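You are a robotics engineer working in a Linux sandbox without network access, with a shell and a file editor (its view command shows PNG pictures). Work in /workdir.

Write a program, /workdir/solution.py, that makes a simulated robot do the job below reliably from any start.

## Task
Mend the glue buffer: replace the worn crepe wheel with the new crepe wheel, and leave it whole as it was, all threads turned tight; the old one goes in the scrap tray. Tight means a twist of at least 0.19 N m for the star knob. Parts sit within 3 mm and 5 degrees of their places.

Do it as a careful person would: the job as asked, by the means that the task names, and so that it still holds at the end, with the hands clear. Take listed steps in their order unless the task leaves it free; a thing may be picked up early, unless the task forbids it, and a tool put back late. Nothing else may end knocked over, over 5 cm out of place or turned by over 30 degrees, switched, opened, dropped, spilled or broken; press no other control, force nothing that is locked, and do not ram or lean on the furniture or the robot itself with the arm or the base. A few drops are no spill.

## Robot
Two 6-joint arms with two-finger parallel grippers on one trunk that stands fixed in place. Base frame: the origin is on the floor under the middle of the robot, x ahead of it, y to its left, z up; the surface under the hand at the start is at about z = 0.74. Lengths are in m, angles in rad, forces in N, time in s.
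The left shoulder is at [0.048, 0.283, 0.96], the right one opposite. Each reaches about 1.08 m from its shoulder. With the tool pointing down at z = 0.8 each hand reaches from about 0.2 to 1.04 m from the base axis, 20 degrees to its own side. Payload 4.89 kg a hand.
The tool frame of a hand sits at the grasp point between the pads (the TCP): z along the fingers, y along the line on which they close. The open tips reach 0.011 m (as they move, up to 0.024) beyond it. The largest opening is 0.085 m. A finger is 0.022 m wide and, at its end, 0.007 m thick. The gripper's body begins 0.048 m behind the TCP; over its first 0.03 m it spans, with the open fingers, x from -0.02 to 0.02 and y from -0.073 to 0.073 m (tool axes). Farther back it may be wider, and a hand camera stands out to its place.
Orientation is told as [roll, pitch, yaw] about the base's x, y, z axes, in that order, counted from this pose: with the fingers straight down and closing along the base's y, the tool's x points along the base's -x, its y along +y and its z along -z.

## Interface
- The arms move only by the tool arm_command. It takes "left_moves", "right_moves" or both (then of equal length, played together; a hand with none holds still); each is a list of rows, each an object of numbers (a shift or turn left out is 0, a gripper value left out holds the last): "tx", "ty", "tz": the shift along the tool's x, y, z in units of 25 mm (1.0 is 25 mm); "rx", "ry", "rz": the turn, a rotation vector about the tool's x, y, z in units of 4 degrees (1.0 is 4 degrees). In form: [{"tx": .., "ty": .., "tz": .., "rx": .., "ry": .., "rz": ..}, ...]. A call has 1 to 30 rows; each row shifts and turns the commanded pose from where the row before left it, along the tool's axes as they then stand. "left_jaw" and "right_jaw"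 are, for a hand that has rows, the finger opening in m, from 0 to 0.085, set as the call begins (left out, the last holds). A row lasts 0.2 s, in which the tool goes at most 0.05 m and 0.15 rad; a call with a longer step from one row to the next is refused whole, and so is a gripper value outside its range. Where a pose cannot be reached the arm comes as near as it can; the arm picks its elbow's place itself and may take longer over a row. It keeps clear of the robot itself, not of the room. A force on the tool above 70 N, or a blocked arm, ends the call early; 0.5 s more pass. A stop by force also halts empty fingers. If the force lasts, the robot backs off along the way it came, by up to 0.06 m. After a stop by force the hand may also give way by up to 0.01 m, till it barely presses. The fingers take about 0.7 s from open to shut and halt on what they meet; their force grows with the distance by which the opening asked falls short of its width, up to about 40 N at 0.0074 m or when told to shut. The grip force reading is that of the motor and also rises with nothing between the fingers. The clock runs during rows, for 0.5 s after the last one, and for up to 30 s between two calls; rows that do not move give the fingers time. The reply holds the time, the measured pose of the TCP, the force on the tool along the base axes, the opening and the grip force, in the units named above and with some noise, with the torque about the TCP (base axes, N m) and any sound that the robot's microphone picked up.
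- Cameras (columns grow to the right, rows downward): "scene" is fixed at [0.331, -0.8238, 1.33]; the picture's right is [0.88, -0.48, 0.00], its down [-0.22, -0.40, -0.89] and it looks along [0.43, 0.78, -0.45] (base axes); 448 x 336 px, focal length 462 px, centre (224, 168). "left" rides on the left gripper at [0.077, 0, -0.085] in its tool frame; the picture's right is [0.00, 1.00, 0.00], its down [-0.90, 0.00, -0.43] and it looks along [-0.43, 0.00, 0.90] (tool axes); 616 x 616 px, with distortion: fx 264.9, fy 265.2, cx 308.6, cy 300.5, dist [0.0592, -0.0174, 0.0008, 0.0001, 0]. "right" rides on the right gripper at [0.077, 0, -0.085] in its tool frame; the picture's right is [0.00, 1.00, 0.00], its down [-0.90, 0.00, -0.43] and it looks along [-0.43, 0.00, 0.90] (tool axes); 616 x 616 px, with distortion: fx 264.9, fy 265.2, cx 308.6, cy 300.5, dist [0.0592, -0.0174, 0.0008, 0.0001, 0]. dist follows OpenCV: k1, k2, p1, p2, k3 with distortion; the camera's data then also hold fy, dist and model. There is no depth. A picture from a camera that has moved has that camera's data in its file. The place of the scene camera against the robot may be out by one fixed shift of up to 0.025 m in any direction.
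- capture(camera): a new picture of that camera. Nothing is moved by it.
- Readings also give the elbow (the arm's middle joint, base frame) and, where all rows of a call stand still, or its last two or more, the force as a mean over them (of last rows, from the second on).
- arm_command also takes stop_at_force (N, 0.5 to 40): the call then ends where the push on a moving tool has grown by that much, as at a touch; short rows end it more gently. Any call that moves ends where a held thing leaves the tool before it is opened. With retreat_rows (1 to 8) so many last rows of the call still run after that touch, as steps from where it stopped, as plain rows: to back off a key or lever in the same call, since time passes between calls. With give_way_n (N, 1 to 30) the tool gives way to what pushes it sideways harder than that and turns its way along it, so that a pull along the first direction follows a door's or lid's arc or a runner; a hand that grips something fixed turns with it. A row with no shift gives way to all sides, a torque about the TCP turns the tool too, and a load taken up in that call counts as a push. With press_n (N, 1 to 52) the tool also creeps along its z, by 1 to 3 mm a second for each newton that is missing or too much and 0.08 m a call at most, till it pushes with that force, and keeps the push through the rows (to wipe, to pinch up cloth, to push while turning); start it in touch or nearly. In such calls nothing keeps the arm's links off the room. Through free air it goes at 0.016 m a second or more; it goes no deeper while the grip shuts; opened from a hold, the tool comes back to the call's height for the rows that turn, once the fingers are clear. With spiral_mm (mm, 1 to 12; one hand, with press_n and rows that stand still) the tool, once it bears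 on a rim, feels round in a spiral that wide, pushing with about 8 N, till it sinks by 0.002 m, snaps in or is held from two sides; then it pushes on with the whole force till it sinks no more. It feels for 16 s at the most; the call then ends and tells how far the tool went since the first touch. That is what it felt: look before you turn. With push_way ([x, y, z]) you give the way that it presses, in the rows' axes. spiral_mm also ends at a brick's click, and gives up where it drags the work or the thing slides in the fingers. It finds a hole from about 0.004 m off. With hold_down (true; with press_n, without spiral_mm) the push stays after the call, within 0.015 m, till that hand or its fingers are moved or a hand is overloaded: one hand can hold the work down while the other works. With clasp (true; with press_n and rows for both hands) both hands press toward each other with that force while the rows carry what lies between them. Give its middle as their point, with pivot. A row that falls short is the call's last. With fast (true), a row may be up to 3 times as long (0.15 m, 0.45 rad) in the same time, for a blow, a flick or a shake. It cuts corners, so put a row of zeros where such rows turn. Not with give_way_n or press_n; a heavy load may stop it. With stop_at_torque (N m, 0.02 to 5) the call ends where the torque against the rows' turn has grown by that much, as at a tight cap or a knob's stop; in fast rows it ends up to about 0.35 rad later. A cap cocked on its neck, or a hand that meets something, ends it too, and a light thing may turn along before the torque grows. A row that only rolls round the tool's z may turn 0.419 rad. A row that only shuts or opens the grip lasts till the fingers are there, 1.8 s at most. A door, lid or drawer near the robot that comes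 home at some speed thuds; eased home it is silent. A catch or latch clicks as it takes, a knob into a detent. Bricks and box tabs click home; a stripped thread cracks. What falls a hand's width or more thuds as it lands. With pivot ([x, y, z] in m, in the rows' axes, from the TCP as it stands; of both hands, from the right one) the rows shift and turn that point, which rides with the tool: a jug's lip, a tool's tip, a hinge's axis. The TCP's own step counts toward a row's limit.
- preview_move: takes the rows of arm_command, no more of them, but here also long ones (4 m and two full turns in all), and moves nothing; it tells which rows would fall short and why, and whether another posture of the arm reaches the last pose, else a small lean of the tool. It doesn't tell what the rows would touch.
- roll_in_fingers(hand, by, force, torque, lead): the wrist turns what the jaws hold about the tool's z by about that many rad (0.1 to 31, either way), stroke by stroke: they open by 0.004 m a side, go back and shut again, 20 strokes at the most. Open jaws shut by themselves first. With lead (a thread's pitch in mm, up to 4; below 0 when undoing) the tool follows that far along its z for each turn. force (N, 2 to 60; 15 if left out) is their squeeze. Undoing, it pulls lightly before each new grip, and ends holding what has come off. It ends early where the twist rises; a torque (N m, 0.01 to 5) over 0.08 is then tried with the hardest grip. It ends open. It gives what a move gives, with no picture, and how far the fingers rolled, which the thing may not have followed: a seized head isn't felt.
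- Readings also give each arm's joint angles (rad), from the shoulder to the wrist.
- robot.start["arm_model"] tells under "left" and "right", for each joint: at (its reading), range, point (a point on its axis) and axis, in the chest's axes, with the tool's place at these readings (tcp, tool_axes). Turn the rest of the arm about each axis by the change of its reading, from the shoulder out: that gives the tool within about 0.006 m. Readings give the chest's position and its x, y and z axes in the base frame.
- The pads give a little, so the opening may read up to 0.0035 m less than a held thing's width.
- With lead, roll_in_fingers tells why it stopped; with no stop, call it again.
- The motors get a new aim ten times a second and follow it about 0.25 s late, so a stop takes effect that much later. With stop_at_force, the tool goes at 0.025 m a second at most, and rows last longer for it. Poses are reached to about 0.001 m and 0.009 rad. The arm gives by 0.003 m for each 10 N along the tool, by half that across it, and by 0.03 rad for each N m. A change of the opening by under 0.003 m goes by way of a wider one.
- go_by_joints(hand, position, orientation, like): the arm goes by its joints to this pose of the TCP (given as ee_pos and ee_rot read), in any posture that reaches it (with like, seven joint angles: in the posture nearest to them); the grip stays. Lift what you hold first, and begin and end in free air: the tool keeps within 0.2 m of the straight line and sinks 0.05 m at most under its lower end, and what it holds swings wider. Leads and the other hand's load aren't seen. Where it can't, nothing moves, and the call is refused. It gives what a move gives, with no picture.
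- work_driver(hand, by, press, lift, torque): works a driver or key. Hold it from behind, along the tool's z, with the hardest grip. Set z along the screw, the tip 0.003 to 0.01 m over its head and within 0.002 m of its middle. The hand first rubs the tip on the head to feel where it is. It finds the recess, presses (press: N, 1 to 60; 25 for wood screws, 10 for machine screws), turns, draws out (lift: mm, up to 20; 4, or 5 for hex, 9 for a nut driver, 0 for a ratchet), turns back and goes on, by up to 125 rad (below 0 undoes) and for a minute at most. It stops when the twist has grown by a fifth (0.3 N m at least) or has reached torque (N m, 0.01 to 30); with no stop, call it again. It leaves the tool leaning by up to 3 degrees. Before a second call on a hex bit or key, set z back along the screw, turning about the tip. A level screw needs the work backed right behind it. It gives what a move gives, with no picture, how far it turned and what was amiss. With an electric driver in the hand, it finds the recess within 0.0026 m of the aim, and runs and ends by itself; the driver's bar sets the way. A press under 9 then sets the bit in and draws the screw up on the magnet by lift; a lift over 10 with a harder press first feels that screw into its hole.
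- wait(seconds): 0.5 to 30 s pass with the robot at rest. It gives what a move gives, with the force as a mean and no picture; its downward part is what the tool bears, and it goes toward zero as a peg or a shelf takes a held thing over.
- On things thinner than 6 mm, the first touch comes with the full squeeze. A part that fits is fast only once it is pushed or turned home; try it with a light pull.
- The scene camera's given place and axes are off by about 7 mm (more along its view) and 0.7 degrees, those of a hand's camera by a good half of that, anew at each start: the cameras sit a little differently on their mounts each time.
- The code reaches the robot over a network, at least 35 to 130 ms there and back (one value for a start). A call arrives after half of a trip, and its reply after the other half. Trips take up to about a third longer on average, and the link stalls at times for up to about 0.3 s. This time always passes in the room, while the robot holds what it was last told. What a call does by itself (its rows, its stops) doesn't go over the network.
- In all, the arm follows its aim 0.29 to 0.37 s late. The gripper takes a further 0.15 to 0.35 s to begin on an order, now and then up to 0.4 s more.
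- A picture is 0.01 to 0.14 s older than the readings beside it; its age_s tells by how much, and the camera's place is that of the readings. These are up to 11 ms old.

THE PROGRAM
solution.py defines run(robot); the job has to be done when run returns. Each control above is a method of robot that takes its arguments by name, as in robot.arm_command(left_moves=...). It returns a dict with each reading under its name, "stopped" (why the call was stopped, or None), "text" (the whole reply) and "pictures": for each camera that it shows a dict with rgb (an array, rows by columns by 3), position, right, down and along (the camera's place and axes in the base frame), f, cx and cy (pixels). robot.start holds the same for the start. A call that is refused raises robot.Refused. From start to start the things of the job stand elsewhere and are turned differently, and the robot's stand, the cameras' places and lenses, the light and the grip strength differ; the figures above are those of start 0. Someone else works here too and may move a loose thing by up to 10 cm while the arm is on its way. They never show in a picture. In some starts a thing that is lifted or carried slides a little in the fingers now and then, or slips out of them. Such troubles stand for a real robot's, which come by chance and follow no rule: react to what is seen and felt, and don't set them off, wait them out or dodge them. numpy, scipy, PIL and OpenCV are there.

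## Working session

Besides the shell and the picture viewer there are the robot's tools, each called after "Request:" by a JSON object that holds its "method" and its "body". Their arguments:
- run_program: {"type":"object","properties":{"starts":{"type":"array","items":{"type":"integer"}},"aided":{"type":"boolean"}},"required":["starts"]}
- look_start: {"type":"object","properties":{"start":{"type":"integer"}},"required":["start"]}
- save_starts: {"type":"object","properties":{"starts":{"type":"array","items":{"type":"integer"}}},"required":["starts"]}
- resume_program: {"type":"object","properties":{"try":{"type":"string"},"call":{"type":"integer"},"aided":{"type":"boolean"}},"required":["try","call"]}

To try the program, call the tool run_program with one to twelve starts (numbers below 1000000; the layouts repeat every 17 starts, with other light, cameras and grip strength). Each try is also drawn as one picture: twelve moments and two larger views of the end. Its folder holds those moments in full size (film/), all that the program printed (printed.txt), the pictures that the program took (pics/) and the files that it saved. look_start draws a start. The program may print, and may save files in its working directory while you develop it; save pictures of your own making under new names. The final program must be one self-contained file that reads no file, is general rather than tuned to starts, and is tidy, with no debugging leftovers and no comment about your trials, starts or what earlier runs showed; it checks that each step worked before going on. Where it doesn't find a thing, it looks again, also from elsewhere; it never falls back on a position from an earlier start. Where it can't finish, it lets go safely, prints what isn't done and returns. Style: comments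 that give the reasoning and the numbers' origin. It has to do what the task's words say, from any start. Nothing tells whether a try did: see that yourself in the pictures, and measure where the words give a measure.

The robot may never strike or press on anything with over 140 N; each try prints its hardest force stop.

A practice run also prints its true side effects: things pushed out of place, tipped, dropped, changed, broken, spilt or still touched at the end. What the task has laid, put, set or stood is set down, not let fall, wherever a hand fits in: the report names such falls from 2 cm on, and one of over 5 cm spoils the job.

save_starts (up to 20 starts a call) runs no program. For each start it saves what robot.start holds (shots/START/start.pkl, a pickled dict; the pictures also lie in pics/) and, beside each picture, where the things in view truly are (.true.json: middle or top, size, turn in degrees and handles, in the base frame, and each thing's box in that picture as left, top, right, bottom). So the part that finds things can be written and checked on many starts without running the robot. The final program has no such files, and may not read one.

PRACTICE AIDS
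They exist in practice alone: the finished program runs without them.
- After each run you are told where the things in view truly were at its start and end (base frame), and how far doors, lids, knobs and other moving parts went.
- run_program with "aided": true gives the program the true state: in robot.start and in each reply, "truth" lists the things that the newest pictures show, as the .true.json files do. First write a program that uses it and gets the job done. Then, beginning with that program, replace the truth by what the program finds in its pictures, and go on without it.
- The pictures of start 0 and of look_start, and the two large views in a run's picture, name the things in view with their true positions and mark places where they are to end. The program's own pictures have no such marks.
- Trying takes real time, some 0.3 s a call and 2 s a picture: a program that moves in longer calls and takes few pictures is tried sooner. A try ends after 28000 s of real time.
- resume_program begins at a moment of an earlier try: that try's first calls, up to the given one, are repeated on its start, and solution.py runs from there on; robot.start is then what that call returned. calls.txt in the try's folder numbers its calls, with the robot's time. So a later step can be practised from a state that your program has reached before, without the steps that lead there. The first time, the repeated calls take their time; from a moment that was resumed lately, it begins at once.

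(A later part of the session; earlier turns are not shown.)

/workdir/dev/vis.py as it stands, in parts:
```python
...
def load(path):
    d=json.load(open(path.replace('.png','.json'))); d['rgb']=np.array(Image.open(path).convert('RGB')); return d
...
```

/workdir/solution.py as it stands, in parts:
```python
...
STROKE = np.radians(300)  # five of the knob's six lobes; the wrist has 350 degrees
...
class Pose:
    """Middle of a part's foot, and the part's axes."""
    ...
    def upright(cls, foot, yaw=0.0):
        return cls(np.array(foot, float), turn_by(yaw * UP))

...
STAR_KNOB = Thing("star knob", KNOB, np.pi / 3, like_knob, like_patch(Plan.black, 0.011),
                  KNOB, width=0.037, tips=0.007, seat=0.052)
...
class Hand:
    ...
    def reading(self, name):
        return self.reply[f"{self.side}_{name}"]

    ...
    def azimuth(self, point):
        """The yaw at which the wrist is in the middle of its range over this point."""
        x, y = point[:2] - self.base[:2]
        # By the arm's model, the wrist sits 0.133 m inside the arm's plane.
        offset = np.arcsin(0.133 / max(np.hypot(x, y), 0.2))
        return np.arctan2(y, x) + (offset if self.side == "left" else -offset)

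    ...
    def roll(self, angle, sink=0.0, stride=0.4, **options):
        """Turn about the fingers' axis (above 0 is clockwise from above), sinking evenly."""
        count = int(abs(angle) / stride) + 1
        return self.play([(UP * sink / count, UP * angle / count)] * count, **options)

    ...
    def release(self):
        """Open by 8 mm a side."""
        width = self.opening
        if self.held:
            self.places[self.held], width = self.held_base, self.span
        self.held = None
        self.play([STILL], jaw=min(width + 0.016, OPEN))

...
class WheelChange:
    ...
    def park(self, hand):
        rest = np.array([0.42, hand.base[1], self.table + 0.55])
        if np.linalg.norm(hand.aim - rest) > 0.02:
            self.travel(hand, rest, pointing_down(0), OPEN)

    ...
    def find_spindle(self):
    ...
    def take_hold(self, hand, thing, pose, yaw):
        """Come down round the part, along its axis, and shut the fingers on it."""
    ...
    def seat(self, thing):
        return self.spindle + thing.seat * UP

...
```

Request:
{"method": "run_program", "body": {"starts": [45,46,47,48,49,50,51,52,53,54,55,56]}}

```text
start 45: the program ran to its end; ended at 548 s after 273 calls; force stops 0; side effects: none; picture: runs/034_start45/film.png
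truly, at the start (base frame, m): new crepe wheel middle [0.51, -0.43, 0.76], turned 61.0 degrees; steel flange middle [0.7, -0.1, 0.886], turned -90.0 degrees; star knob middle [0.7, -0.1, 0.904], turned -90.0 degrees; worn crepe wheel middle [0.7, -0.1, 0.86], turned -90.0 degrees; scrap tray top [0.631, 0.195, 0.744], turned -115.0 degrees
truly, at the end (base frame, m): new crepe wheel middle [0.7, -0.1, 0.86], turned 90.0 degrees; steel flange middle [0.7, -0.1, 0.886], turned -96.0 degrees; star knob middle [0.7, -0.1, 0.904], turned -1.0 degrees; worn crepe wheel middle [0.631, 0.195, 0.764], turned 9.0 degrees; scrap tray top [0.631, 0.195, 0.744], turned -115.0 degrees
The wheel is changed.

start 46: the program ran to its end; ended at 530 s after 265 calls; force stops 0; side effects: none; picture: runs/034_start46/film.png
truly, at the start (base frame, m): new crepe wheel middle [0.845, -0.323, 0.76], turned 34.0 degrees; steel flange middle [0.8, -0.1, 0.886], turned -90.0 degrees; star knob middle [0.8, -0.1, 0.904], turned -90.0 degrees; worn crepe wheel middle [0.8, -0.1, 0.86], turned -90.0 degrees; scrap tray top [0.888, 0.215, 0.744], turned -87.0 degrees
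truly, at the end (base frame, m): new crepe wheel middle [0.8, -0.1, 0.86], turned 89.0 degrees; steel flange middle [0.8, -0.099, 0.886], turned -99.0 degrees; star knob middle [0.8, -0.1, 0.904], turned 0.0 degrees; worn crepe wheel middle [0.889, 0.215, 0.764], turned -56.0 degrees; scrap tray top [0.888, 0.215, 0.744], turned -87.0 degrees
The wheel is changed.

start 47: the program ran to its end; ended at 547 s after 270 calls; force stops 0; side effects: none; picture: runs/034_start47/film.png
truly, at the start (base frame, m): new crepe wheel middle [0.773, -0.197, 0.76], turned -130.0 degrees; steel flange middle [0.8, 0.0, 0.886], turned -90.0 degrees; star knob middle [0.8, 0.0, 0.904], turned -90.0 degrees; worn crepe wheel middle [0.8, 0.0, 0.86], turned -90.0 degrees; scrap tray top [0.703, 0.376, 0.744], turned -108.0 degrees; scrap tray middle [0.703, 0.376, 0.757], turned -108.0 degrees
truly, at the end (base frame, m): new crepe wheel middle [0.8, 0.0, 0.86], turned -178.0 degrees; steel flange middle [0.8, -0.001, 0.886], turned -92.0 degrees; star knob middle [0.8, 0.0, 0.904], turned 1.0 degrees; worn crepe wheel middle [0.704, 0.376, 0.764], turned -52.0 degrees; scrap tray top [0.703, 0.376, 0.744], turned -108.0 degrees
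The wheel is changed.

start 48: the program ran to its end; ended at 536 s after 266 calls; force stops 0; side effects: none; picture: runs/034_start48/film.png
truly, at the start (base frame, m): new crepe wheel middle [0.733, -0.388, 0.76], turned 113.0 degrees; steel flange middle [0.75, -0.15, 0.886], turned -90.0 degrees; star knob middle [0.75, -0.15, 0.904], turned -90.0 degrees; worn crepe wheel middle [0.75, -0.15, 0.86], turned -90.0 degrees; scrap tray top [0.689, 0.218, 0.744], turned -113.0 degrees; scrap tray middle [0.689, 0.218, 0.757], turned -113.0 degrees; felt wheel middle [0.78, -0.52, 0.76], turned -80.0 degrees
truly, at the end (base frame, m): new crepe wheel middle [0.75, -0.15, 0.86], turned 90.0 degrees; steel flange middle [0.75, -0.15, 0.886], turned -90.0 degrees; star knob middle [0.75, -0.15, 0.904], turned 3.0 degrees; worn crepe wheel middle [0.69, 0.218, 0.764], turned -48.0 degrees; scrap tray top [0.69, 0.218, 0.744], turned -113.0 degrees
The wheel is changed.

start 49: the program ran to its end; ended at 618 s after 307 calls; force stops 0; side effects: none; picture: runs/034_start49/film.png
truly, at the start (base frame, m): new crepe wheel middle [0.646, -0.143, 0.76], turned 142.0 degrees; steel flange middle [0.8, 0.0, 0.886], turned -90.0 degrees; star knob middle [0.8, 0.0, 0.904], turned -90.0 degrees; worn crepe wheel middle [0.8, 0.0, 0.86], turned -90.0 degrees; scrap tray top [0.839, 0.333, 0.744], turned -97.0 degrees
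truly, at the end (base frame, m): new crepe wheel middle [0.8, 0.0, 0.86], turned 179.0 degrees; steel flange middle [0.8, -0.001, 0.886], turned -92.0 degrees; star knob middle [0.8, 0.0, 0.904], turned 2.0 degrees; worn crepe wheel middle [0.84, 0.333, 0.764], turned -58.0 degrees; scrap tray top [0.84, 0.333, 0.744], turned -97.0 degrees
Attempt 1: the new wheel slipped out of the fingers.
Attempt 2: the fingers missed the new wheel.
The wheel is changed.

start 50: the program ran to its end; ended at 539 s after 274 calls; force stops 0; side effects: none; picture: runs/034_start50/film.png
truly, at the start (base frame, m): new crepe wheel middle [0.544, -0.156, 0.76], turned -148.0 degrees; steel flange middle [0.7, 0.0, 0.886], turned -90.0 degrees; star knob middle [0.7, 0.0, 0.904], turned -90.0 degrees; worn crepe wheel middle [0.7, 0.0, 0.86], turned -90.0 degrees; scrap tray top [0.603, 0.274, 0.744], turned -123.0 degrees; scrap tray middle [0.603, 0.274, 0.757], turned -123.0 degrees
truly, at the end (base frame, m): new crepe wheel middle [0.7, 0.0, 0.86], turned -180.0 degrees; steel flange middle [0.7, 0.001, 0.886], turned -89.0 degrees; star knob middle [0.7, 0.0, 0.904], turned -9.0 degrees; worn crepe wheel middle [0.605, 0.274, 0.764], turned -52.0 degrees; scrap tray top [0.604, 0.274, 0.744], turned -123.0 degrees
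The wheel is changed.

start 51: the program ran to its end; ended at 728 s after 344 calls; force stops 0; side effects: none; picture: runs/034_start51/film.png
truly, at the start (base frame, m): new crepe wheel middle [0.657, -0.291, 0.76], turned -157.0 degrees; steel flange middle [0.7, -0.05, 0.886], turned -90.0 degrees; star knob middle [0.7, -0.05, 0.904], turned -90.0 degrees; worn crepe wheel middle [0.7, -0.05, 0.86], turned -90.0 degrees; scrap tray top [0.73, 0.222, 0.744], turned -53.0 degrees; felt wheel middle [0.73, -0.42, 0.76], turned -80.0 degrees
truly, at the end (base frame, m): new crepe wheel middle [0.7, -0.05, 0.86], turned 179.0 degrees; steel flange middle [0.7, -0.049, 0.886], turned 161.0 degrees; star knob middle [0.7, -0.05, 0.904], turned 17.0 degrees; worn crepe wheel middle [0.732, 0.224, 0.764], turned -55.0 degrees; scrap tray top [0.733, 0.224, 0.744], turned -55.0 degrees
Attempt 1: the flange slipped out of the fingers.
Attempt 1: the star knob slipped out of the fingers.
The wheel is changed.

start 52: the program ran to its end; ended at 556 s after 277 calls; force stops 0; side effects: none; picture: runs/034_start52/film.png
truly, at the start (base frame, m): new crepe wheel middle [0.666, -0.344, 0.76], turned 88.0 degrees; steel flange middle [0.65, -0.1, 0.886], turned -90.0 degrees; star knob middle [0.65, -0.1, 0.904], turned -90.0 degrees; worn crepe wheel middle [0.65, -0.1, 0.86], turned -90.0 degrees; scrap tray top [0.63, 0.201, 0.744], turned -53.0 degrees
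truly, at the end (base frame, m): new crepe wheel middle [0.65, -0.1, 0.86], turned 89.0 degrees; steel flange middle [0.649, -0.1, 0.886], turned -95.0 degrees; star knob middle [0.65, -0.1, 0.904], turned 68.0 degrees; worn crepe wheel middle [0.631, 0.202, 0.764], turned -47.0 degrees; scrap tray top [0.63, 0.201, 0.744], turned -53.0 degrees
The wheel is changed.

start 53: the program ran to its end; ended at 550 s after 268 calls; force stops 0; side effects: none; picture: runs/034_start53/film.png
truly, at the start (base frame, m): new crepe wheel middle [0.69, -0.248, 0.76], turned 147.0 degrees; steel flange middle [0.8, 0.0, 0.886], turned -90.0 degrees; star knob middle [0.8, 0.0, 0.904], turned -90.0 degrees; worn crepe wheel middle [0.8, 0.0, 0.86], turned -90.0 degrees; scrap tray top [0.855, 0.259, 0.744], turned -123.0 degrees
truly, at the end (base frame, m): new crepe wheel middle [0.8, 0.0, 0.86], turned 180.0 degrees; steel flange middle [0.8, -0.001, 0.886], turned -92.0 degrees; star knob middle [0.8, 0.0, 0.904], turned 3.0 degrees; worn crepe wheel middle [0.854, 0.259, 0.764], turned -62.0 degrees; scrap tray top [0.854, 0.259, 0.744], turned -123.0 degrees
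The wheel is changed.

start 54: the program ran to its end; ended at 556 s after 270 calls; force stops 0; side effects: none; picture: runs/034_start54/film.png
truly, at the start (base frame, m): new crepe wheel middle [0.811, -0.264, 0.76], turned 118.0 degrees; steel flange middle [0.75, -0.05, 0.886], turned -90.0 degrees; star knob middle [0.75, -0.05, 0.904], turned -90.0 degrees; worn crepe wheel middle [0.75, -0.05, 0.86], turned -90.0 degrees; scrap tray top [0.72, 0.293, 0.744], turned -58.0 degrees; felt wheel middle [0.78, -0.42, 0.76], turned -80.0 degrees; scrap tray middle [0.72, 0.293, 0.757], turned -58.0 degrees
truly, at the end (base frame, m): new crepe wheel middle [0.75, -0.05, 0.86], turned -180.0 degrees; steel flange middle [0.75, -0.05, 0.886], turned -109.0 degrees; star knob middle [0.75, -0.05, 0.904], turned 0.0 degrees; worn crepe wheel middle [0.721, 0.292, 0.764], turned -52.0 degrees; scrap tray top [0.72, 0.293, 0.744], turned -58.0 degrees
The wheel is changed.

start 55: the program ran to its end; ended at 551 s after 271 calls; force stops 0; side effects: none; picture: runs/034_start55/film.png
truly, at the start (base frame, m): new crepe wheel middle [0.807, -0.306, 0.76], turned -174.0 degrees; steel flange middle [0.85, -0.1, 0.886], turned -90.0 degrees; star knob middle [0.85, -0.1, 0.904], turned -90.0 degrees; worn crepe wheel middle [0.85, -0.1, 0.86], turned -90.0 degrees; scrap tray top [0.849, 0.214, 0.744], turned -106.0 degrees
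truly, at the end (base frame, m): new crepe wheel middle [0.85, -0.1, 0.86], turned -180.0 degrees; steel flange middle [0.85, -0.1, 0.886], turned -90.0 degrees; star knob middle [0.85, -0.1, 0.904], turned -1.0 degrees; worn crepe wheel middle [0.849, 0.214, 0.764], turned -58.0 degrees; scrap tray top [0.849, 0.214, 0.744], turned -106.0 degrees
The wheel is changed.

start 56: the program ran to its end; ended at 585 s after 282 calls; force stops 0; side effects: none; picture: runs/034_start56/film.png
truly, at the start (base frame, m): new crepe wheel middle [0.677, -0.198, 0.76], turned -59.0 degrees; steel flange middle [0.8, 0.0, 0.886], turned -90.0 degrees; star knob middle [0.8, 0.0, 0.904], turned -90.0 degrees; worn crepe wheel middle [0.8, 0.0, 0.86], turned -90.0 degrees; scrap tray top [0.779, 0.392, 0.744], turned -83.0 degrees; felt wheel middle [0.83, -0.37, 0.76], turned -80.0 degrees
truly, at the end (base frame, m): new crepe wheel middle [0.8, 0.0, 0.86], turned -90.0 degrees; steel flange middle [0.8, 0.0, 0.886], turned -92.0 degrees; star knob middle [0.8, 0.0, 0.904], turned -11.0 degrees; worn crepe wheel middle [0.78, 0.392, 0.764], turned -48.0 degrees; scrap tray top [0.779, 0.392, 0.744], turned -83.0 degrees
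The wheel is changed.
```

```bash
cd /workdir && md5sum solution.py runs/034_start56/solution.py && ls runs/034_start51 runs/034_start51/film | head -40 && cat runs/034_start51/printed.txt && sed -n 1,5p runs/034_start51/calls.txt && grep -c . runs/034_start51/calls.txt
```

```text
aeac980aede1f8eab4355c8c3e6a9b86  solution.py
aeac980aede1f8eab4355c8c3e6a9b86  runs/034_start56/solution.py
runs/034_start51:
calls.txt
film
film.png
pics
printed.txt
solution.py

runs/034_start51/film:
00_0s.png
01_26s.png
02_73s.png
03_101s.png
04_127s.png
05_180s.png
06_226s.png
07_313s.png
08_387s.png
09_479s.png
10_664s.png
11_728s.png
Attempt 1: the flange slipped out of the fingers.
Attempt 1: the star knob slipped out of the fingers.
The wheel is changed.
1 2.9 s arm_command
2 5.3 s arm_command
3 5.5 s capture
4 8.3 s arm_command
5 8.5 s capture
344
```

View /workdir/runs/034_start51/film.png

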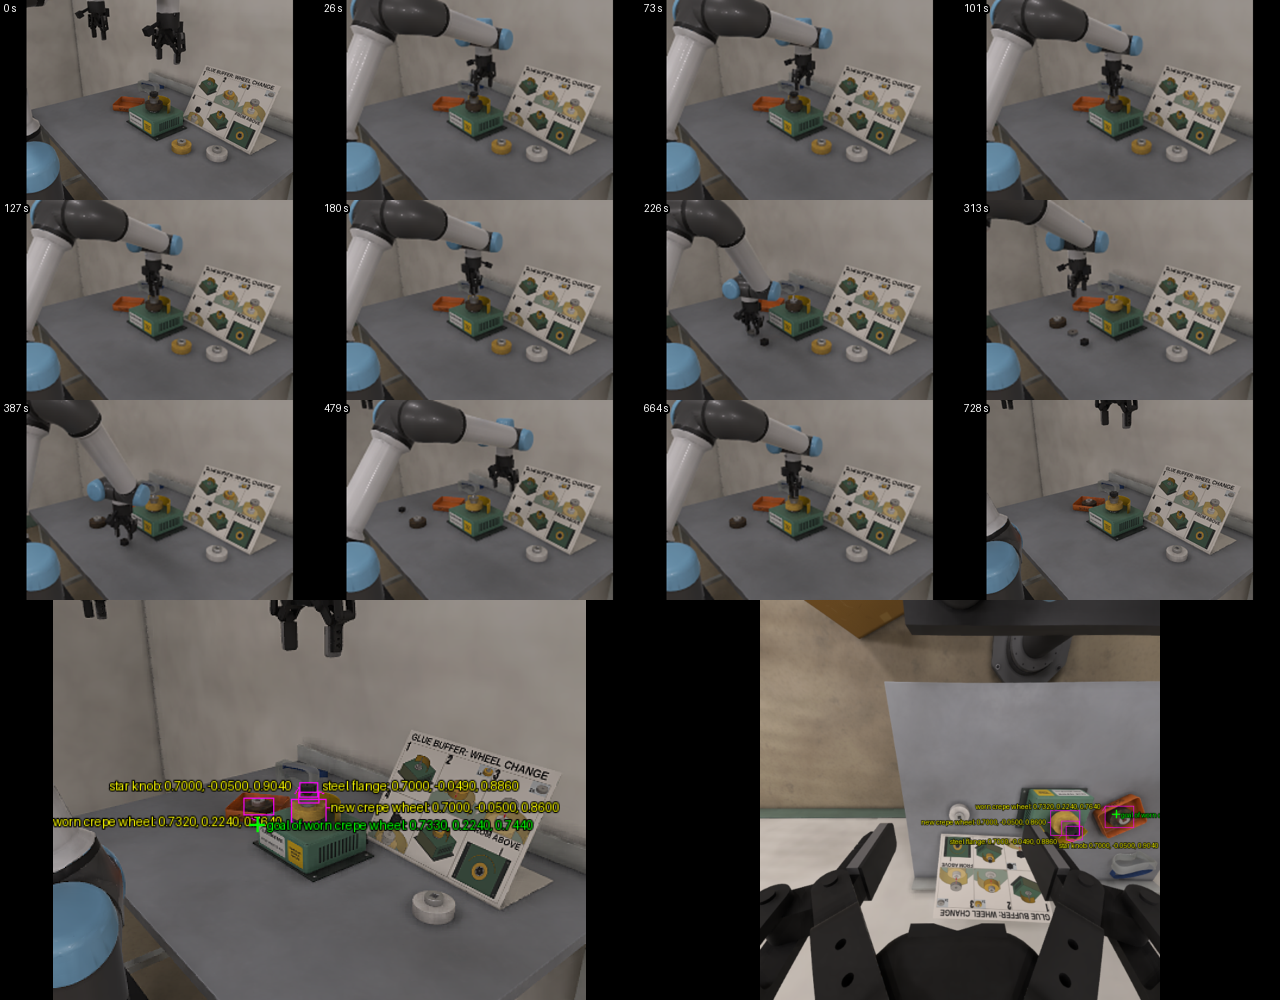

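View /workdir/runs/034_start49/film.png

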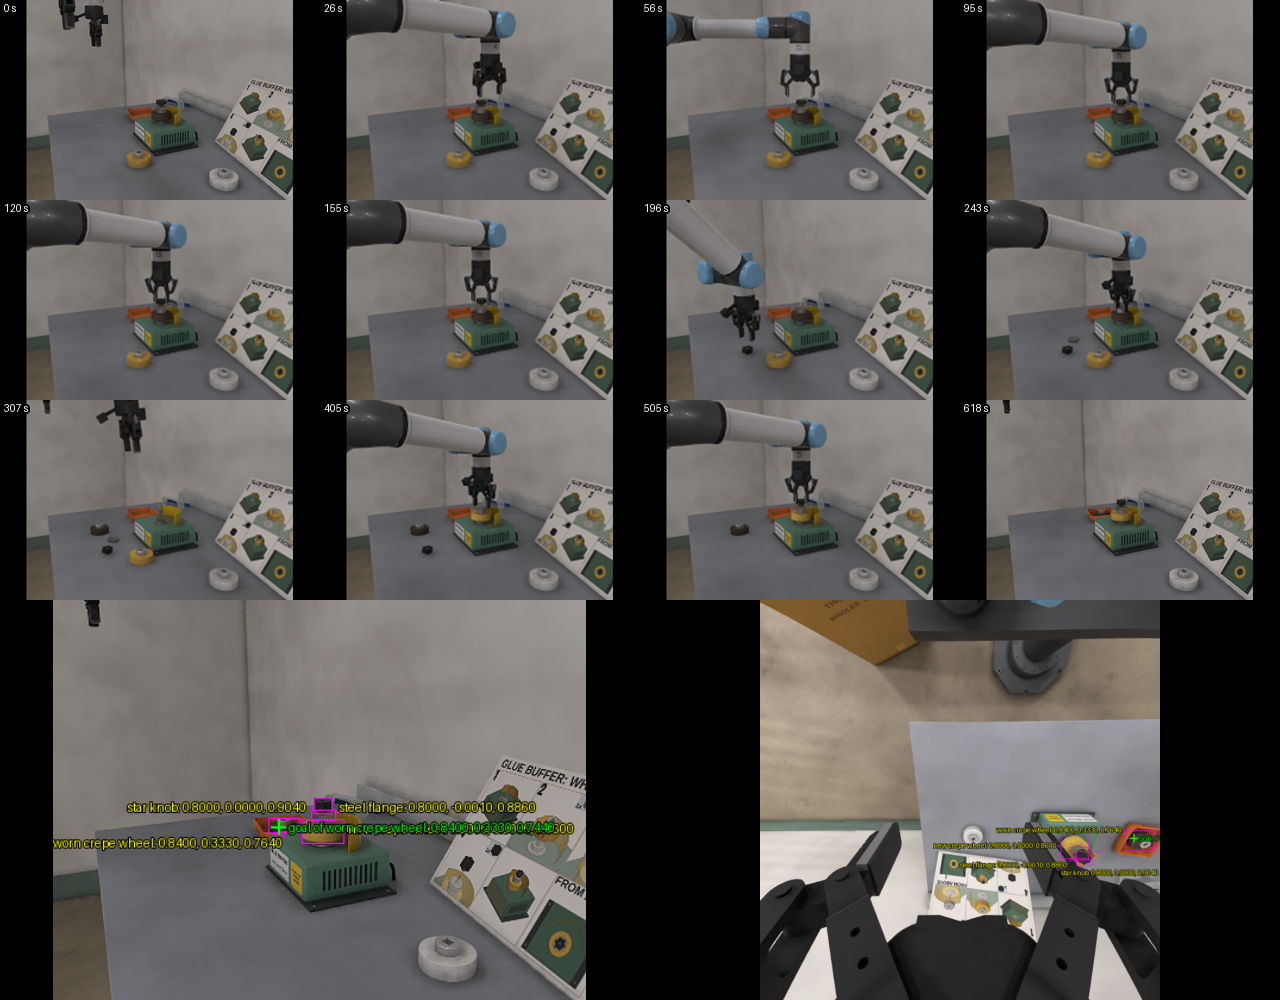

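Request:
{"method": "run_program", "body": {"starts": [1001,2002,3003,4004,5005,6006,7007,8008,9009,10010,11011,12012]}}

```text
start 1001: the program ran to its end; ended at 688 s after 356 calls; force stops 0; side effects: none; picture: runs/035_start1001/film.png
truly, at the start (base frame, m): new crepe wheel middle [0.646, -0.143, 0.76], turned 142.0 degrees; steel flange middle [0.8, 0.0, 0.886], turned -90.0 degrees; star knob middle [0.8, 0.0, 0.904], turned -90.0 degrees; worn crepe wheel middle [0.8, 0.0, 0.86], turned -90.0 degrees; scrap tray top [0.839, 0.333, 0.744], turned -97.0 degrees; scrap tray middle [0.839, 0.333, 0.757], turned -97.0 degrees
truly, at the end (base frame, m): new crepe wheel middle [0.8, 0.0, 0.86], turned 179.0 degrees; steel flange middle [0.8, 0.0, 0.886], turned 120.0 degrees; star knob middle [0.8, 0.0, 0.904], turned 46.0 degrees; worn crepe wheel middle [0.84, 0.332, 0.764], turned -56.0 degrees; scrap tray top [0.839, 0.333, 0.744], turned -97.0 degrees
Attempt 1: the star knob slipped out of the fingers.
Attempt 1: the flange slipped out of the fingers.
Attempt 2: the flange slipped out of the fingers.
Attempt 3: the flange slipped out of the fingers.
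Attempt 1: the star knob slipped out of the fingers.
The wheel is changed.

start 2002: the program ran to its end; ended at 573 s after 269 calls; force stops 0; side effects: none; picture: runs/035_start2002/film.png
truly, at the start (base frame, m): new crepe wheel middle [0.773, -0.197, 0.76], turned -130.0 degrees; steel flange middle [0.8, 0.0, 0.886], turned -90.0 degrees; star knob middle [0.8, 0.0, 0.904], turned -90.0 degrees; worn crepe wheel middle [0.8, 0.0, 0.86], turned -90.0 degrees; scrap tray top [0.703, 0.376, 0.744], turned -108.0 degrees; felt wheel middle [0.83, -0.37, 0.76], turned -80.0 degrees
truly, at the end (base frame, m): new crepe wheel middle [0.8, 0.0, 0.86], turned 180.0 degrees; steel flange middle [0.8, 0.0, 0.886], turned -92.0 degrees; star knob middle [0.8, 0.0, 0.904], turned 5.0 degrees; worn crepe wheel middle [0.704, 0.376, 0.764], turned -52.0 degrees; scrap tray top [0.703, 0.376, 0.744], turned -108.0 degrees
The wheel is changed.

start 3003: the program ran to its end; ended at 539 s after 268 calls; force stops 0; side effects: none; picture: runs/035_start3003/film.png
truly, at the start (base frame, m): new crepe wheel middle [0.51, -0.43, 0.76], turned 61.0 degrees; steel flange middle [0.7, -0.1, 0.886], turned -90.0 degrees; star knob middle [0.7, -0.1, 0.904], turned -90.0 degrees; worn crepe wheel middle [0.7, -0.1, 0.86], turned -90.0 degrees; scrap tray top [0.631, 0.195, 0.744], turned -115.0 degrees; scrap tray middle [0.631, 0.195, 0.757], turned -115.0 degrees
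truly, at the end (base frame, m): new crepe wheel middle [0.7, -0.1, 0.86], turned 89.0 degrees; steel flange middle [0.699, -0.101, 0.886], turned -82.0 degrees; star knob middle [0.7, -0.1, 0.904], turned -1.0 degrees; worn crepe wheel middle [0.632, 0.195, 0.764], turned -50.0 degrees; scrap tray top [0.631, 0.195, 0.744], turned -115.0 degrees
The wheel is changed.

start 4004: the program ran to its end; ended at 589 s after 288 calls; force stops 0; side effects: none; picture: runs/035_start4004/film.png
truly, at the start (base frame, m): new crepe wheel middle [0.591, -0.425, 0.76], turned -89.0 degrees; steel flange middle [0.75, -0.15, 0.886], turned -90.0 degrees; star knob middle [0.75, -0.15, 0.904], turned -90.0 degrees; worn crepe wheel middle [0.75, -0.15, 0.86], turned -90.0 degrees; scrap tray top [0.805, 0.189, 0.744], turned -115.0 degrees; felt wheel middle [0.78, -0.52, 0.76], turned -80.0 degrees
truly, at the end (base frame, m): new crepe wheel middle [0.75, -0.15, 0.86], turned -91.0 degrees; steel flange middle [0.75, -0.15, 0.886], turned -91.0 degrees; star knob middle [0.75, -0.15, 0.904], turned -5.0 degrees; worn crepe wheel middle [0.805, 0.19, 0.764], turned -47.0 degrees; scrap tray top [0.805, 0.189, 0.744], turned -115.0 degrees
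Attempt 1: the worn wheel slipped out of the fingers.
The wheel is changed.

start 5005: the program ran to its end; ended at 667 s after 327 calls; force stops 0; side effects: none; picture: runs/035_start5005/film.png
truly, at the start (base frame, m): new crepe wheel middle [0.738, -0.228, 0.76], turned -85.0 degrees; steel flange middle [0.75, -0.05, 0.886], turned -90.0 degrees; star knob middle [0.75, -0.05, 0.904], turned -90.0 degrees; worn crepe wheel middle [0.75, -0.05, 0.86], turned -90.0 degrees; scrap tray top [0.785, 0.353, 0.744], turned -103.0 degrees
truly, at the end (base frame, m): new crepe wheel middle [0.75, -0.05, 0.86], turned -90.0 degrees; steel flange middle [0.75, -0.05, 0.886], turned -12.0 degrees; star knob middle [0.75, -0.05, 0.904], turned 1.0 degrees; worn crepe wheel middle [0.785, 0.353, 0.764], turned -33.0 degrees; scrap tray top [0.785, 0.353, 0.744], turned -103.0 degrees
Attempt 1: the flange slipped out of the fingers.
Attempt 1: the worn wheel slipped out of the fingers.
Attempt 1: the worn wheel slipped out of the fingers.
The wheel is changed.

start 6006: the program ran to its end; ended at 539 s after 267 calls; force stops 0; side effects: none; picture: runs/035_start6006/film.png
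truly, at the start (base frame, m): new crepe wheel middle [0.677, -0.197, 0.76], turned -59.0 degrees; steel flange middle [0.8, 0.0, 0.886], turned -90.0 degrees; star knob middle [0.8, 0.0, 0.904], turned -90.0 degrees; worn crepe wheel middle [0.8, 0.0, 0.86], turned -90.0 degrees; scrap tray top [0.779, 0.392, 0.744], turned -83.0 degrees; scrap tray middle [0.779, 0.392, 0.757], turned -83.0 degrees
truly, at the end (base frame, m): new crepe wheel middle [0.8, 0.0, 0.86], turned -90.0 degrees; steel flange middle [0.8, 0.0, 0.886], turned -92.0 degrees; star knob middle [0.8, 0.0, 0.904], turned 3.0 degrees; worn crepe wheel middle [0.78, 0.392, 0.764], turned -52.0 degrees; scrap tray top [0.779, 0.392, 0.744], turned -83.0 degrees
The wheel is changed.

start 7007: the program ran to its end; ended at 540 s after 268 calls; force stops 0; side effects: none; picture: runs/035_start7007/film.png
truly, at the start (base frame, m): new crepe wheel middle [0.811, -0.264, 0.76], turned 118.0 degrees; steel flange middle [0.75, -0.05, 0.886], turned -90.0 degrees; star knob middle [0.75, -0.05, 0.904], turned -90.0 degrees; worn crepe wheel middle [0.75, -0.05, 0.86], turned -90.0 degrees; scrap tray top [0.72, 0.293, 0.744], turned -58.0 degrees; scrap tray middle [0.72, 0.293, 0.757], turned -58.0 degrees
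truly, at the end (base frame, m): new crepe wheel middle [0.75, -0.05, 0.86], turned -179.0 degrees; steel flange middle [0.75, -0.049, 0.886], turned -94.0 degrees; star knob middle [0.75, -0.05, 0.904], turned 2.0 degrees; worn crepe wheel middle [0.721, 0.293, 0.764], turned -52.0 degrees; scrap tray top [0.721, 0.293, 0.744], turned -58.0 degrees
The wheel is changed.

start 8008: the program ran to its end; ended at 539 s after 267 calls; force stops 0; side effects: none; picture: runs/035_start8008/film.png
truly, at the start (base frame, m): new crepe wheel middle [0.666, -0.344, 0.76], turned 88.0 degrees; steel flange middle [0.65, -0.1, 0.886], turned -90.0 degrees; star knob middle [0.65, -0.1, 0.904], turned -90.0 degrees; worn crepe wheel middle [0.65, -0.1, 0.86], turned -90.0 degrees; scrap tray top [0.63, 0.201, 0.744], turned -53.0 degrees; scrap tray middle [0.63, 0.201, 0.757], turned -53.0 degrees; felt wheel middle [0.68, -0.47, 0.76], turned -80.0 degrees
truly, at the end (base frame, m): new crepe wheel middle [0.65, -0.1, 0.86], turned 90.0 degrees; steel flange middle [0.65, -0.1, 0.886], turned -95.0 degrees; star knob middle [0.65, -0.1, 0.904], turned 1.0 degrees; worn crepe wheel middle [0.631, 0.202, 0.764], turned -48.0 degrees; scrap tray top [0.63, 0.201, 0.744], turned -53.0 degrees
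The wheel is changed.

start 9009: the program ran to its end; ended at 782 s after 384 calls; force stops 0; side effects: none; picture: runs/035_start9009/film.png
truly, at the start (base frame, m): new crepe wheel middle [0.544, -0.156, 0.76], turned -148.0 degrees; steel flange middle [0.7, 0.0, 0.886], turned -90.0 degrees; star knob middle [0.7, 0.0, 0.904], turned -90.0 degrees; worn crepe wheel middle [0.7, 0.0, 0.86], turned -90.0 degrees; scrap tray top [0.603, 0.274, 0.744], turned -123.0 degrees; scrap tray middle [0.603, 0.274, 0.757], turned -123.0 degrees
truly, at the end (base frame, m): new crepe wheel middle [0.7, 0.0, 0.86], turned -180.0 degrees; steel flange middle [0.699, 0.0, 0.886], turned -89.0 degrees; star knob middle [0.7, 0.0, 0.904], turned 94.0 degrees; worn crepe wheel middle [0.603, 0.275, 0.764], turned -54.0 degrees; scrap tray top [0.603, 0.274, 0.744], turned -123.0 degrees
Attempt 1: the new wheel slipped out of the fingers.
Attempt 1: the star knob slipped out of the fingers.
The wheel is changed.

start 10010: the program ran to its end; ended at 591 s after 307 calls; force stops 0; side effects: none; picture: runs/035_start10010/film.png
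truly, at the start (base frame, m): new crepe wheel middle [0.733, -0.388, 0.76], turned 113.0 degrees; steel flange middle [0.75, -0.15, 0.886], turned -90.0 degrees; star knob middle [0.75, -0.15, 0.904], turned -90.0 degrees; worn crepe wheel middle [0.75, -0.15, 0.86], turned -90.0 degrees; scrap tray top [0.689, 0.218, 0.744], turned -113.0 degrees; scrap tray middle [0.689, 0.218, 0.757], turned -113.0 degrees
truly, at the end (base frame, m): new crepe wheel middle [0.75, -0.15, 0.86], turned 90.0 degrees; steel flange middle [0.75, -0.15, 0.886], turned -102.0 degrees; star knob middle [0.75, -0.15, 0.904], turned -51.0 degrees; worn crepe wheel middle [0.689, 0.219, 0.764], turned -54.0 degrees; scrap tray top [0.689, 0.218, 0.744], turned -113.0 degrees
Attempt 1: the star knob slipped out of the fingers.
Attempt 1: the worn wheel slipped out of the fingers.
The wheel is changed.

start 11011: the program ran to its end; ended at 563 s after 266 calls; force stops 0; side effects: none; picture: runs/035_start11011/film.png
truly, at the start (base frame, m): new crepe wheel middle [0.845, -0.323, 0.76], turned 34.0 degrees; steel flange middle [0.8, -0.1, 0.886], turned -90.0 degrees; star knob middle [0.8, -0.1, 0.904], turned -90.0 degrees; worn crepe wheel middle [0.8, -0.1, 0.86], turned -90.0 degrees; scrap tray top [0.888, 0.215, 0.744], turned -87.0 degrees
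truly, at the end (base frame, m): new crepe wheel middle [0.8, -0.101, 0.86], turned 90.0 degrees; steel flange middle [0.8, -0.101, 0.886], turned -91.0 degrees; star knob middle [0.8, -0.1, 0.904], turned 0.0 degrees; worn crepe wheel middle [0.889, 0.215, 0.764], turned -56.0 degrees; scrap tray top [0.888, 0.215, 0.744], turned -87.0 degrees
The wheel is changed.

start 12012: the program ran to its end; ended at 549 s after 272 calls; force stops 0; side effects: none; picture: runs/035_start12012/film.png
truly, at the start (base frame, m): new crepe wheel middle [0.821, -0.236, 0.76], turned -59.0 degrees; steel flange middle [0.8, 0.0, 0.886], turned -90.0 degrees; star knob middle [0.8, 0.0, 0.904], turned -90.0 degrees; worn crepe wheel middle [0.8, 0.0, 0.86], turned -90.0 degrees; scrap tray top [0.775, 0.29, 0.744], turned -125.0 degrees; scrap tray middle [0.775, 0.29, 0.757], turned -125.0 degrees
truly, at the end (base frame, m): new crepe wheel middle [0.8, -0.001, 0.86], turned 0.0 degrees; steel flange middle [0.799, -0.001, 0.886], turned -47.0 degrees; star knob middle [0.8, 0.0, 0.904], turned 4.0 degrees; worn crepe wheel middle [0.776, 0.292, 0.764], turned -61.0 degrees; scrap tray top [0.775, 0.29, 0.744], turned -125.0 degrees
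The wheel is changed.
```

```bash
cd /workdir && cp solution.py dev/final_v5.py.txt && cat dev/exp_tight.py; for s in 1001 9009 10010 2002; do tail -2 runs/035_start$s/calls.txt; done
```

```text
# ======== practice only: measure the twist that breaks the knob loose, before and after ========
def _work(self):
    hand = self.right
    self.persist(hand, self.find_spindle)
    def measure(tag):
        self.take_hold(hand, STAR_KNOB, Pose.upright(self.seat(STAR_KNOB)), hand.azimuth(self.spindle) - STROKE / 2)
        T = []
        for _ in range(30):
            hand.roll(-0.012); T.append(hand.reading('torque')[2])
        print(tag, 'peak of 3-mean', round(-min(np.convolve(T, np.ones(3) / 3, 'valid')), 3), T)
        hand.release(); hand.move(at_height(hand.aim, self.clear_height(hand)))
    measure('as found')
    self.persist(hand, self.take_off, STAR_KNOB)
    self.persist(hand, self.screw_on_knob)
    self.robot_wait()
    measure('after')
    self.park(hand)
WheelChange.robot_wait = lambda self: self.right.robot.wait(seconds=30)
WheelChange.work = _work
355 684.0 s capture
356 687.8 s arm_command
383 778.6 s capture
384 782.1 s arm_command
306 588.1 s capture
307 591.4 s arm_command
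268 568.6 s capture
269 572.5 s arm_command
```

```bash
cd /workdir && python - <<'EOF'
import pickle, numpy as np
s=pickle.load(open('shots/0/start.pkl','rb'))
m={k:{'point':[list(map(float,s['arm_model'][k]['point'][0]))]} for k in('left','right')}
open('dev/exp_probe.py','w').write(f'''

# ======== practice only: resumed at a try's end, measure the twist that breaks the knob loose ========
def run(robot):
    robot.start.setdefault("arm_model", {m!r})
    robot.start.setdefault("chest position", [0.0, 0.0, 0.96])
    job = WheelChange(robot); hand = job.right
    robot.wait(seconds=30)
    job.find_spindle()
    job.take_hold(hand, STAR_KNOB, Pose.upright(job.seat(STAR_KNOB)), hand.azimuth(job.spindle) - STROKE / 2)
    T = []
    for _ in range(40):
        hand.roll(-0.012); T.append(hand.reading('torque')[2])
    print('break-loose twist, peak of 3-mean:', round(-min(np.convolve(T, np.ones(3) / 3, 'valid')), 3), T)
    hand.release(); job.park(hand)
''')
EOF
cp dev/final_v5.py.txt solution.py && cat dev/exp_probe.py >> solution.py && python -m py_compile solution.py && tail -16 solution.py
```

```text
    WheelChange(robot).work()


# ======== practice only: resumed at a try's end, measure the twist that breaks the knob loose ========
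def run(robot):
    robot.start.setdefault("arm_model", {'left': {'point': [[0.06, 0.42, 0.0]]}, 'right': {'point': [[0.06, -0.42, 0.0]]}})
    robot.start.setdefault("chest position", [0.0, 0.0, 0.96])
    job = WheelChange(robot); hand = job.right
    robot.wait(seconds=30)
    job.find_spindle()
    job.take_hold(hand, STAR_KNOB, Pose.upright(job.seat(STAR_KNOB)), hand.azimuth(job.spindle) - STROKE / 2)
    T = []
    for _ in range(40):
        hand.roll(-0.012); T.append(hand.reading('torque')[2])
    print('break-loose twist, peak of 3-mean:', round(-min(np.convolve(T, np.ones(3) / 3, 'valid')), 3), T)
    hand.release(); job.park(hand)
```

Request:
{"method": "resume_program", "body": {"try": "035_start1001", "call": 356}}

```text
start 1001: the program ran to its end; ended at 794 s after 64 calls; force stops 0; side effects: none; picture: runs/036_start1001/film.png
truly, at the start (base frame, m): new crepe wheel middle [0.646, -0.143, 0.76], turned 142.0 degrees; steel flange middle [0.8, 0.0, 0.886], turned -90.0 degrees; star knob middle [0.8, 0.0, 0.904], turned -90.0 degrees; worn crepe wheel middle [0.8, 0.0, 0.86], turned -90.0 degrees; scrap tray top [0.839, 0.333, 0.744], turned -97.0 degrees; scrap tray middle [0.839, 0.333, 0.757], turned -97.0 degrees
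truly, at the end (base frame, m): new crepe wheel middle [0.8, 0.0, 0.86], turned 179.0 degrees; steel flange middle [0.8, 0.0, 0.886], turned 120.0 degrees; star knob middle [0.8, 0.0, 0.904], turned 69.0 degrees; worn crepe wheel middle [0.84, 0.332, 0.764], turned -56.0 degrees; scrap tray top [0.839, 0.333, 0.744], turned -97.0 degrees
break-loose twist, peak of 3-mean: 0.33 [-0.22, -0.35, -0.29, -0.29, -0.31, -0.34, -0.34, -0.28, -0.28, -0.29, -0.27, -0.26, -0.25, -0.25, -0.24, -0.26, -0.26, -0.24, -0.21, -0.23, -0.22, -0.22, -0.21, -0.13, -0.17, -0.16, -0.18, -0.15, -0.16, -0.16, -0.13, -0.08, -0.13, -0.1, -0.09, -0.1, -0.11, -0.05, -0.09, -0.08]
```

Request:
{"method": "resume_program", "body": {"try": "035_start9009", "call": 384}}

```text
start 9009: the program ran to its end; ended at 886 s after 64 calls; force stops 0; side effects: none; picture: runs/037_start9009/film.png
truly, at the start (base frame, m): new crepe wheel middle [0.544, -0.156, 0.76], turned -148.0 degrees; steel flange middle [0.7, 0.0, 0.886], turned -90.0 degrees; star knob middle [0.7, 0.0, 0.904], turned -90.0 degrees; worn crepe wheel middle [0.7, 0.0, 0.86], turned -90.0 degrees; scrap tray top [0.603, 0.274, 0.744], turned -123.0 degrees; scrap tray middle [0.603, 0.274, 0.757], turned -123.0 degrees
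truly, at the end (base frame, m): new crepe wheel middle [0.7, 0.0, 0.86], turned -180.0 degrees; steel flange middle [0.699, 0.0, 0.886], turned -89.0 degrees; star knob middle [0.7, 0.0, 0.904], turned 117.0 degrees; worn crepe wheel middle [0.603, 0.275, 0.764], turned -54.0 degrees; scrap tray top [0.603, 0.274, 0.744], turned -123.0 degrees
break-loose twist, peak of 3-mean: 0.37 [-0.23, -0.36, -0.38, -0.37, -0.3, -0.34, -0.33, -0.3, -0.31, -0.27, -0.25, -0.28, -0.25, -0.23, -0.25, -0.22, -0.26, -0.24, -0.26, -0.21, -0.19, -0.15, -0.24, -0.18, -0.19, -0.16, -0.16, -0.14, -0.15, -0.17, -0.07, -0.13, -0.08, -0.11, -0.08, -0.09, -0.1, -0.07, -0.05, -0.03]
```

Request:
{"method": "resume_program", "body": {"try": "035_start2002", "call": 269}}

```text
start 2002: the program ran to its end; ended at 687 s after 64 calls; force stops 0; side effects: none; picture: runs/038_start2002/film.png
truly, at the start (base frame, m): new crepe wheel middle [0.773, -0.197, 0.76], turned -130.0 degrees; steel flange middle [0.8, 0.0, 0.886], turned -90.0 degrees; star knob middle [0.8, 0.0, 0.904], turned -90.0 degrees; worn crepe wheel middle [0.8, 0.0, 0.86], turned -90.0 degrees; scrap tray top [0.703, 0.376, 0.744], turned -108.0 degrees; felt wheel middle [0.83, -0.37, 0.76], turned -80.0 degrees
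truly, at the end (base frame, m): new crepe wheel middle [0.8, 0.0, 0.86], turned 180.0 degrees; steel flange middle [0.8, 0.0, 0.886], turned -92.0 degrees; star knob middle [0.8, 0.0, 0.904], turned 32.0 degrees; worn crepe wheel middle [0.704, 0.376, 0.764], turned -52.0 degrees; scrap tray top [0.703, 0.376, 0.744], turned -108.0 degrees
break-loose twist, peak of 3-mean: 0.3 [-0.21, -0.31, -0.29, -0.3, -0.3, -0.28, -0.27, -0.28, -0.27, -0.24, -0.26, -0.2, -0.21, -0.21, -0.21, -0.22, -0.22, -0.12, -0.19, -0.19, -0.19, -0.14, -0.15, -0.15, -0.11, -0.06, -0.08, -0.07, -0.08, -0.06, -0.06, -0.05, -0.03, -0.02, -0.02, -0.05, -0.07, -0.08, -0.03, -0.02]
```

```bash
cd /workdir && cp dev/final_v5.py.txt solution.py && md5sum solution.py runs/035_start12012/solution.py && tail -3 solution.py
```

```text
aeac980aede1f8eab4355c8c3e6a9b86  solution.py
aeac980aede1f8eab4355c8c3e6a9b86  runs/035_start12012/solution.py

def run(robot):
    WheelChange(robot).work()
```

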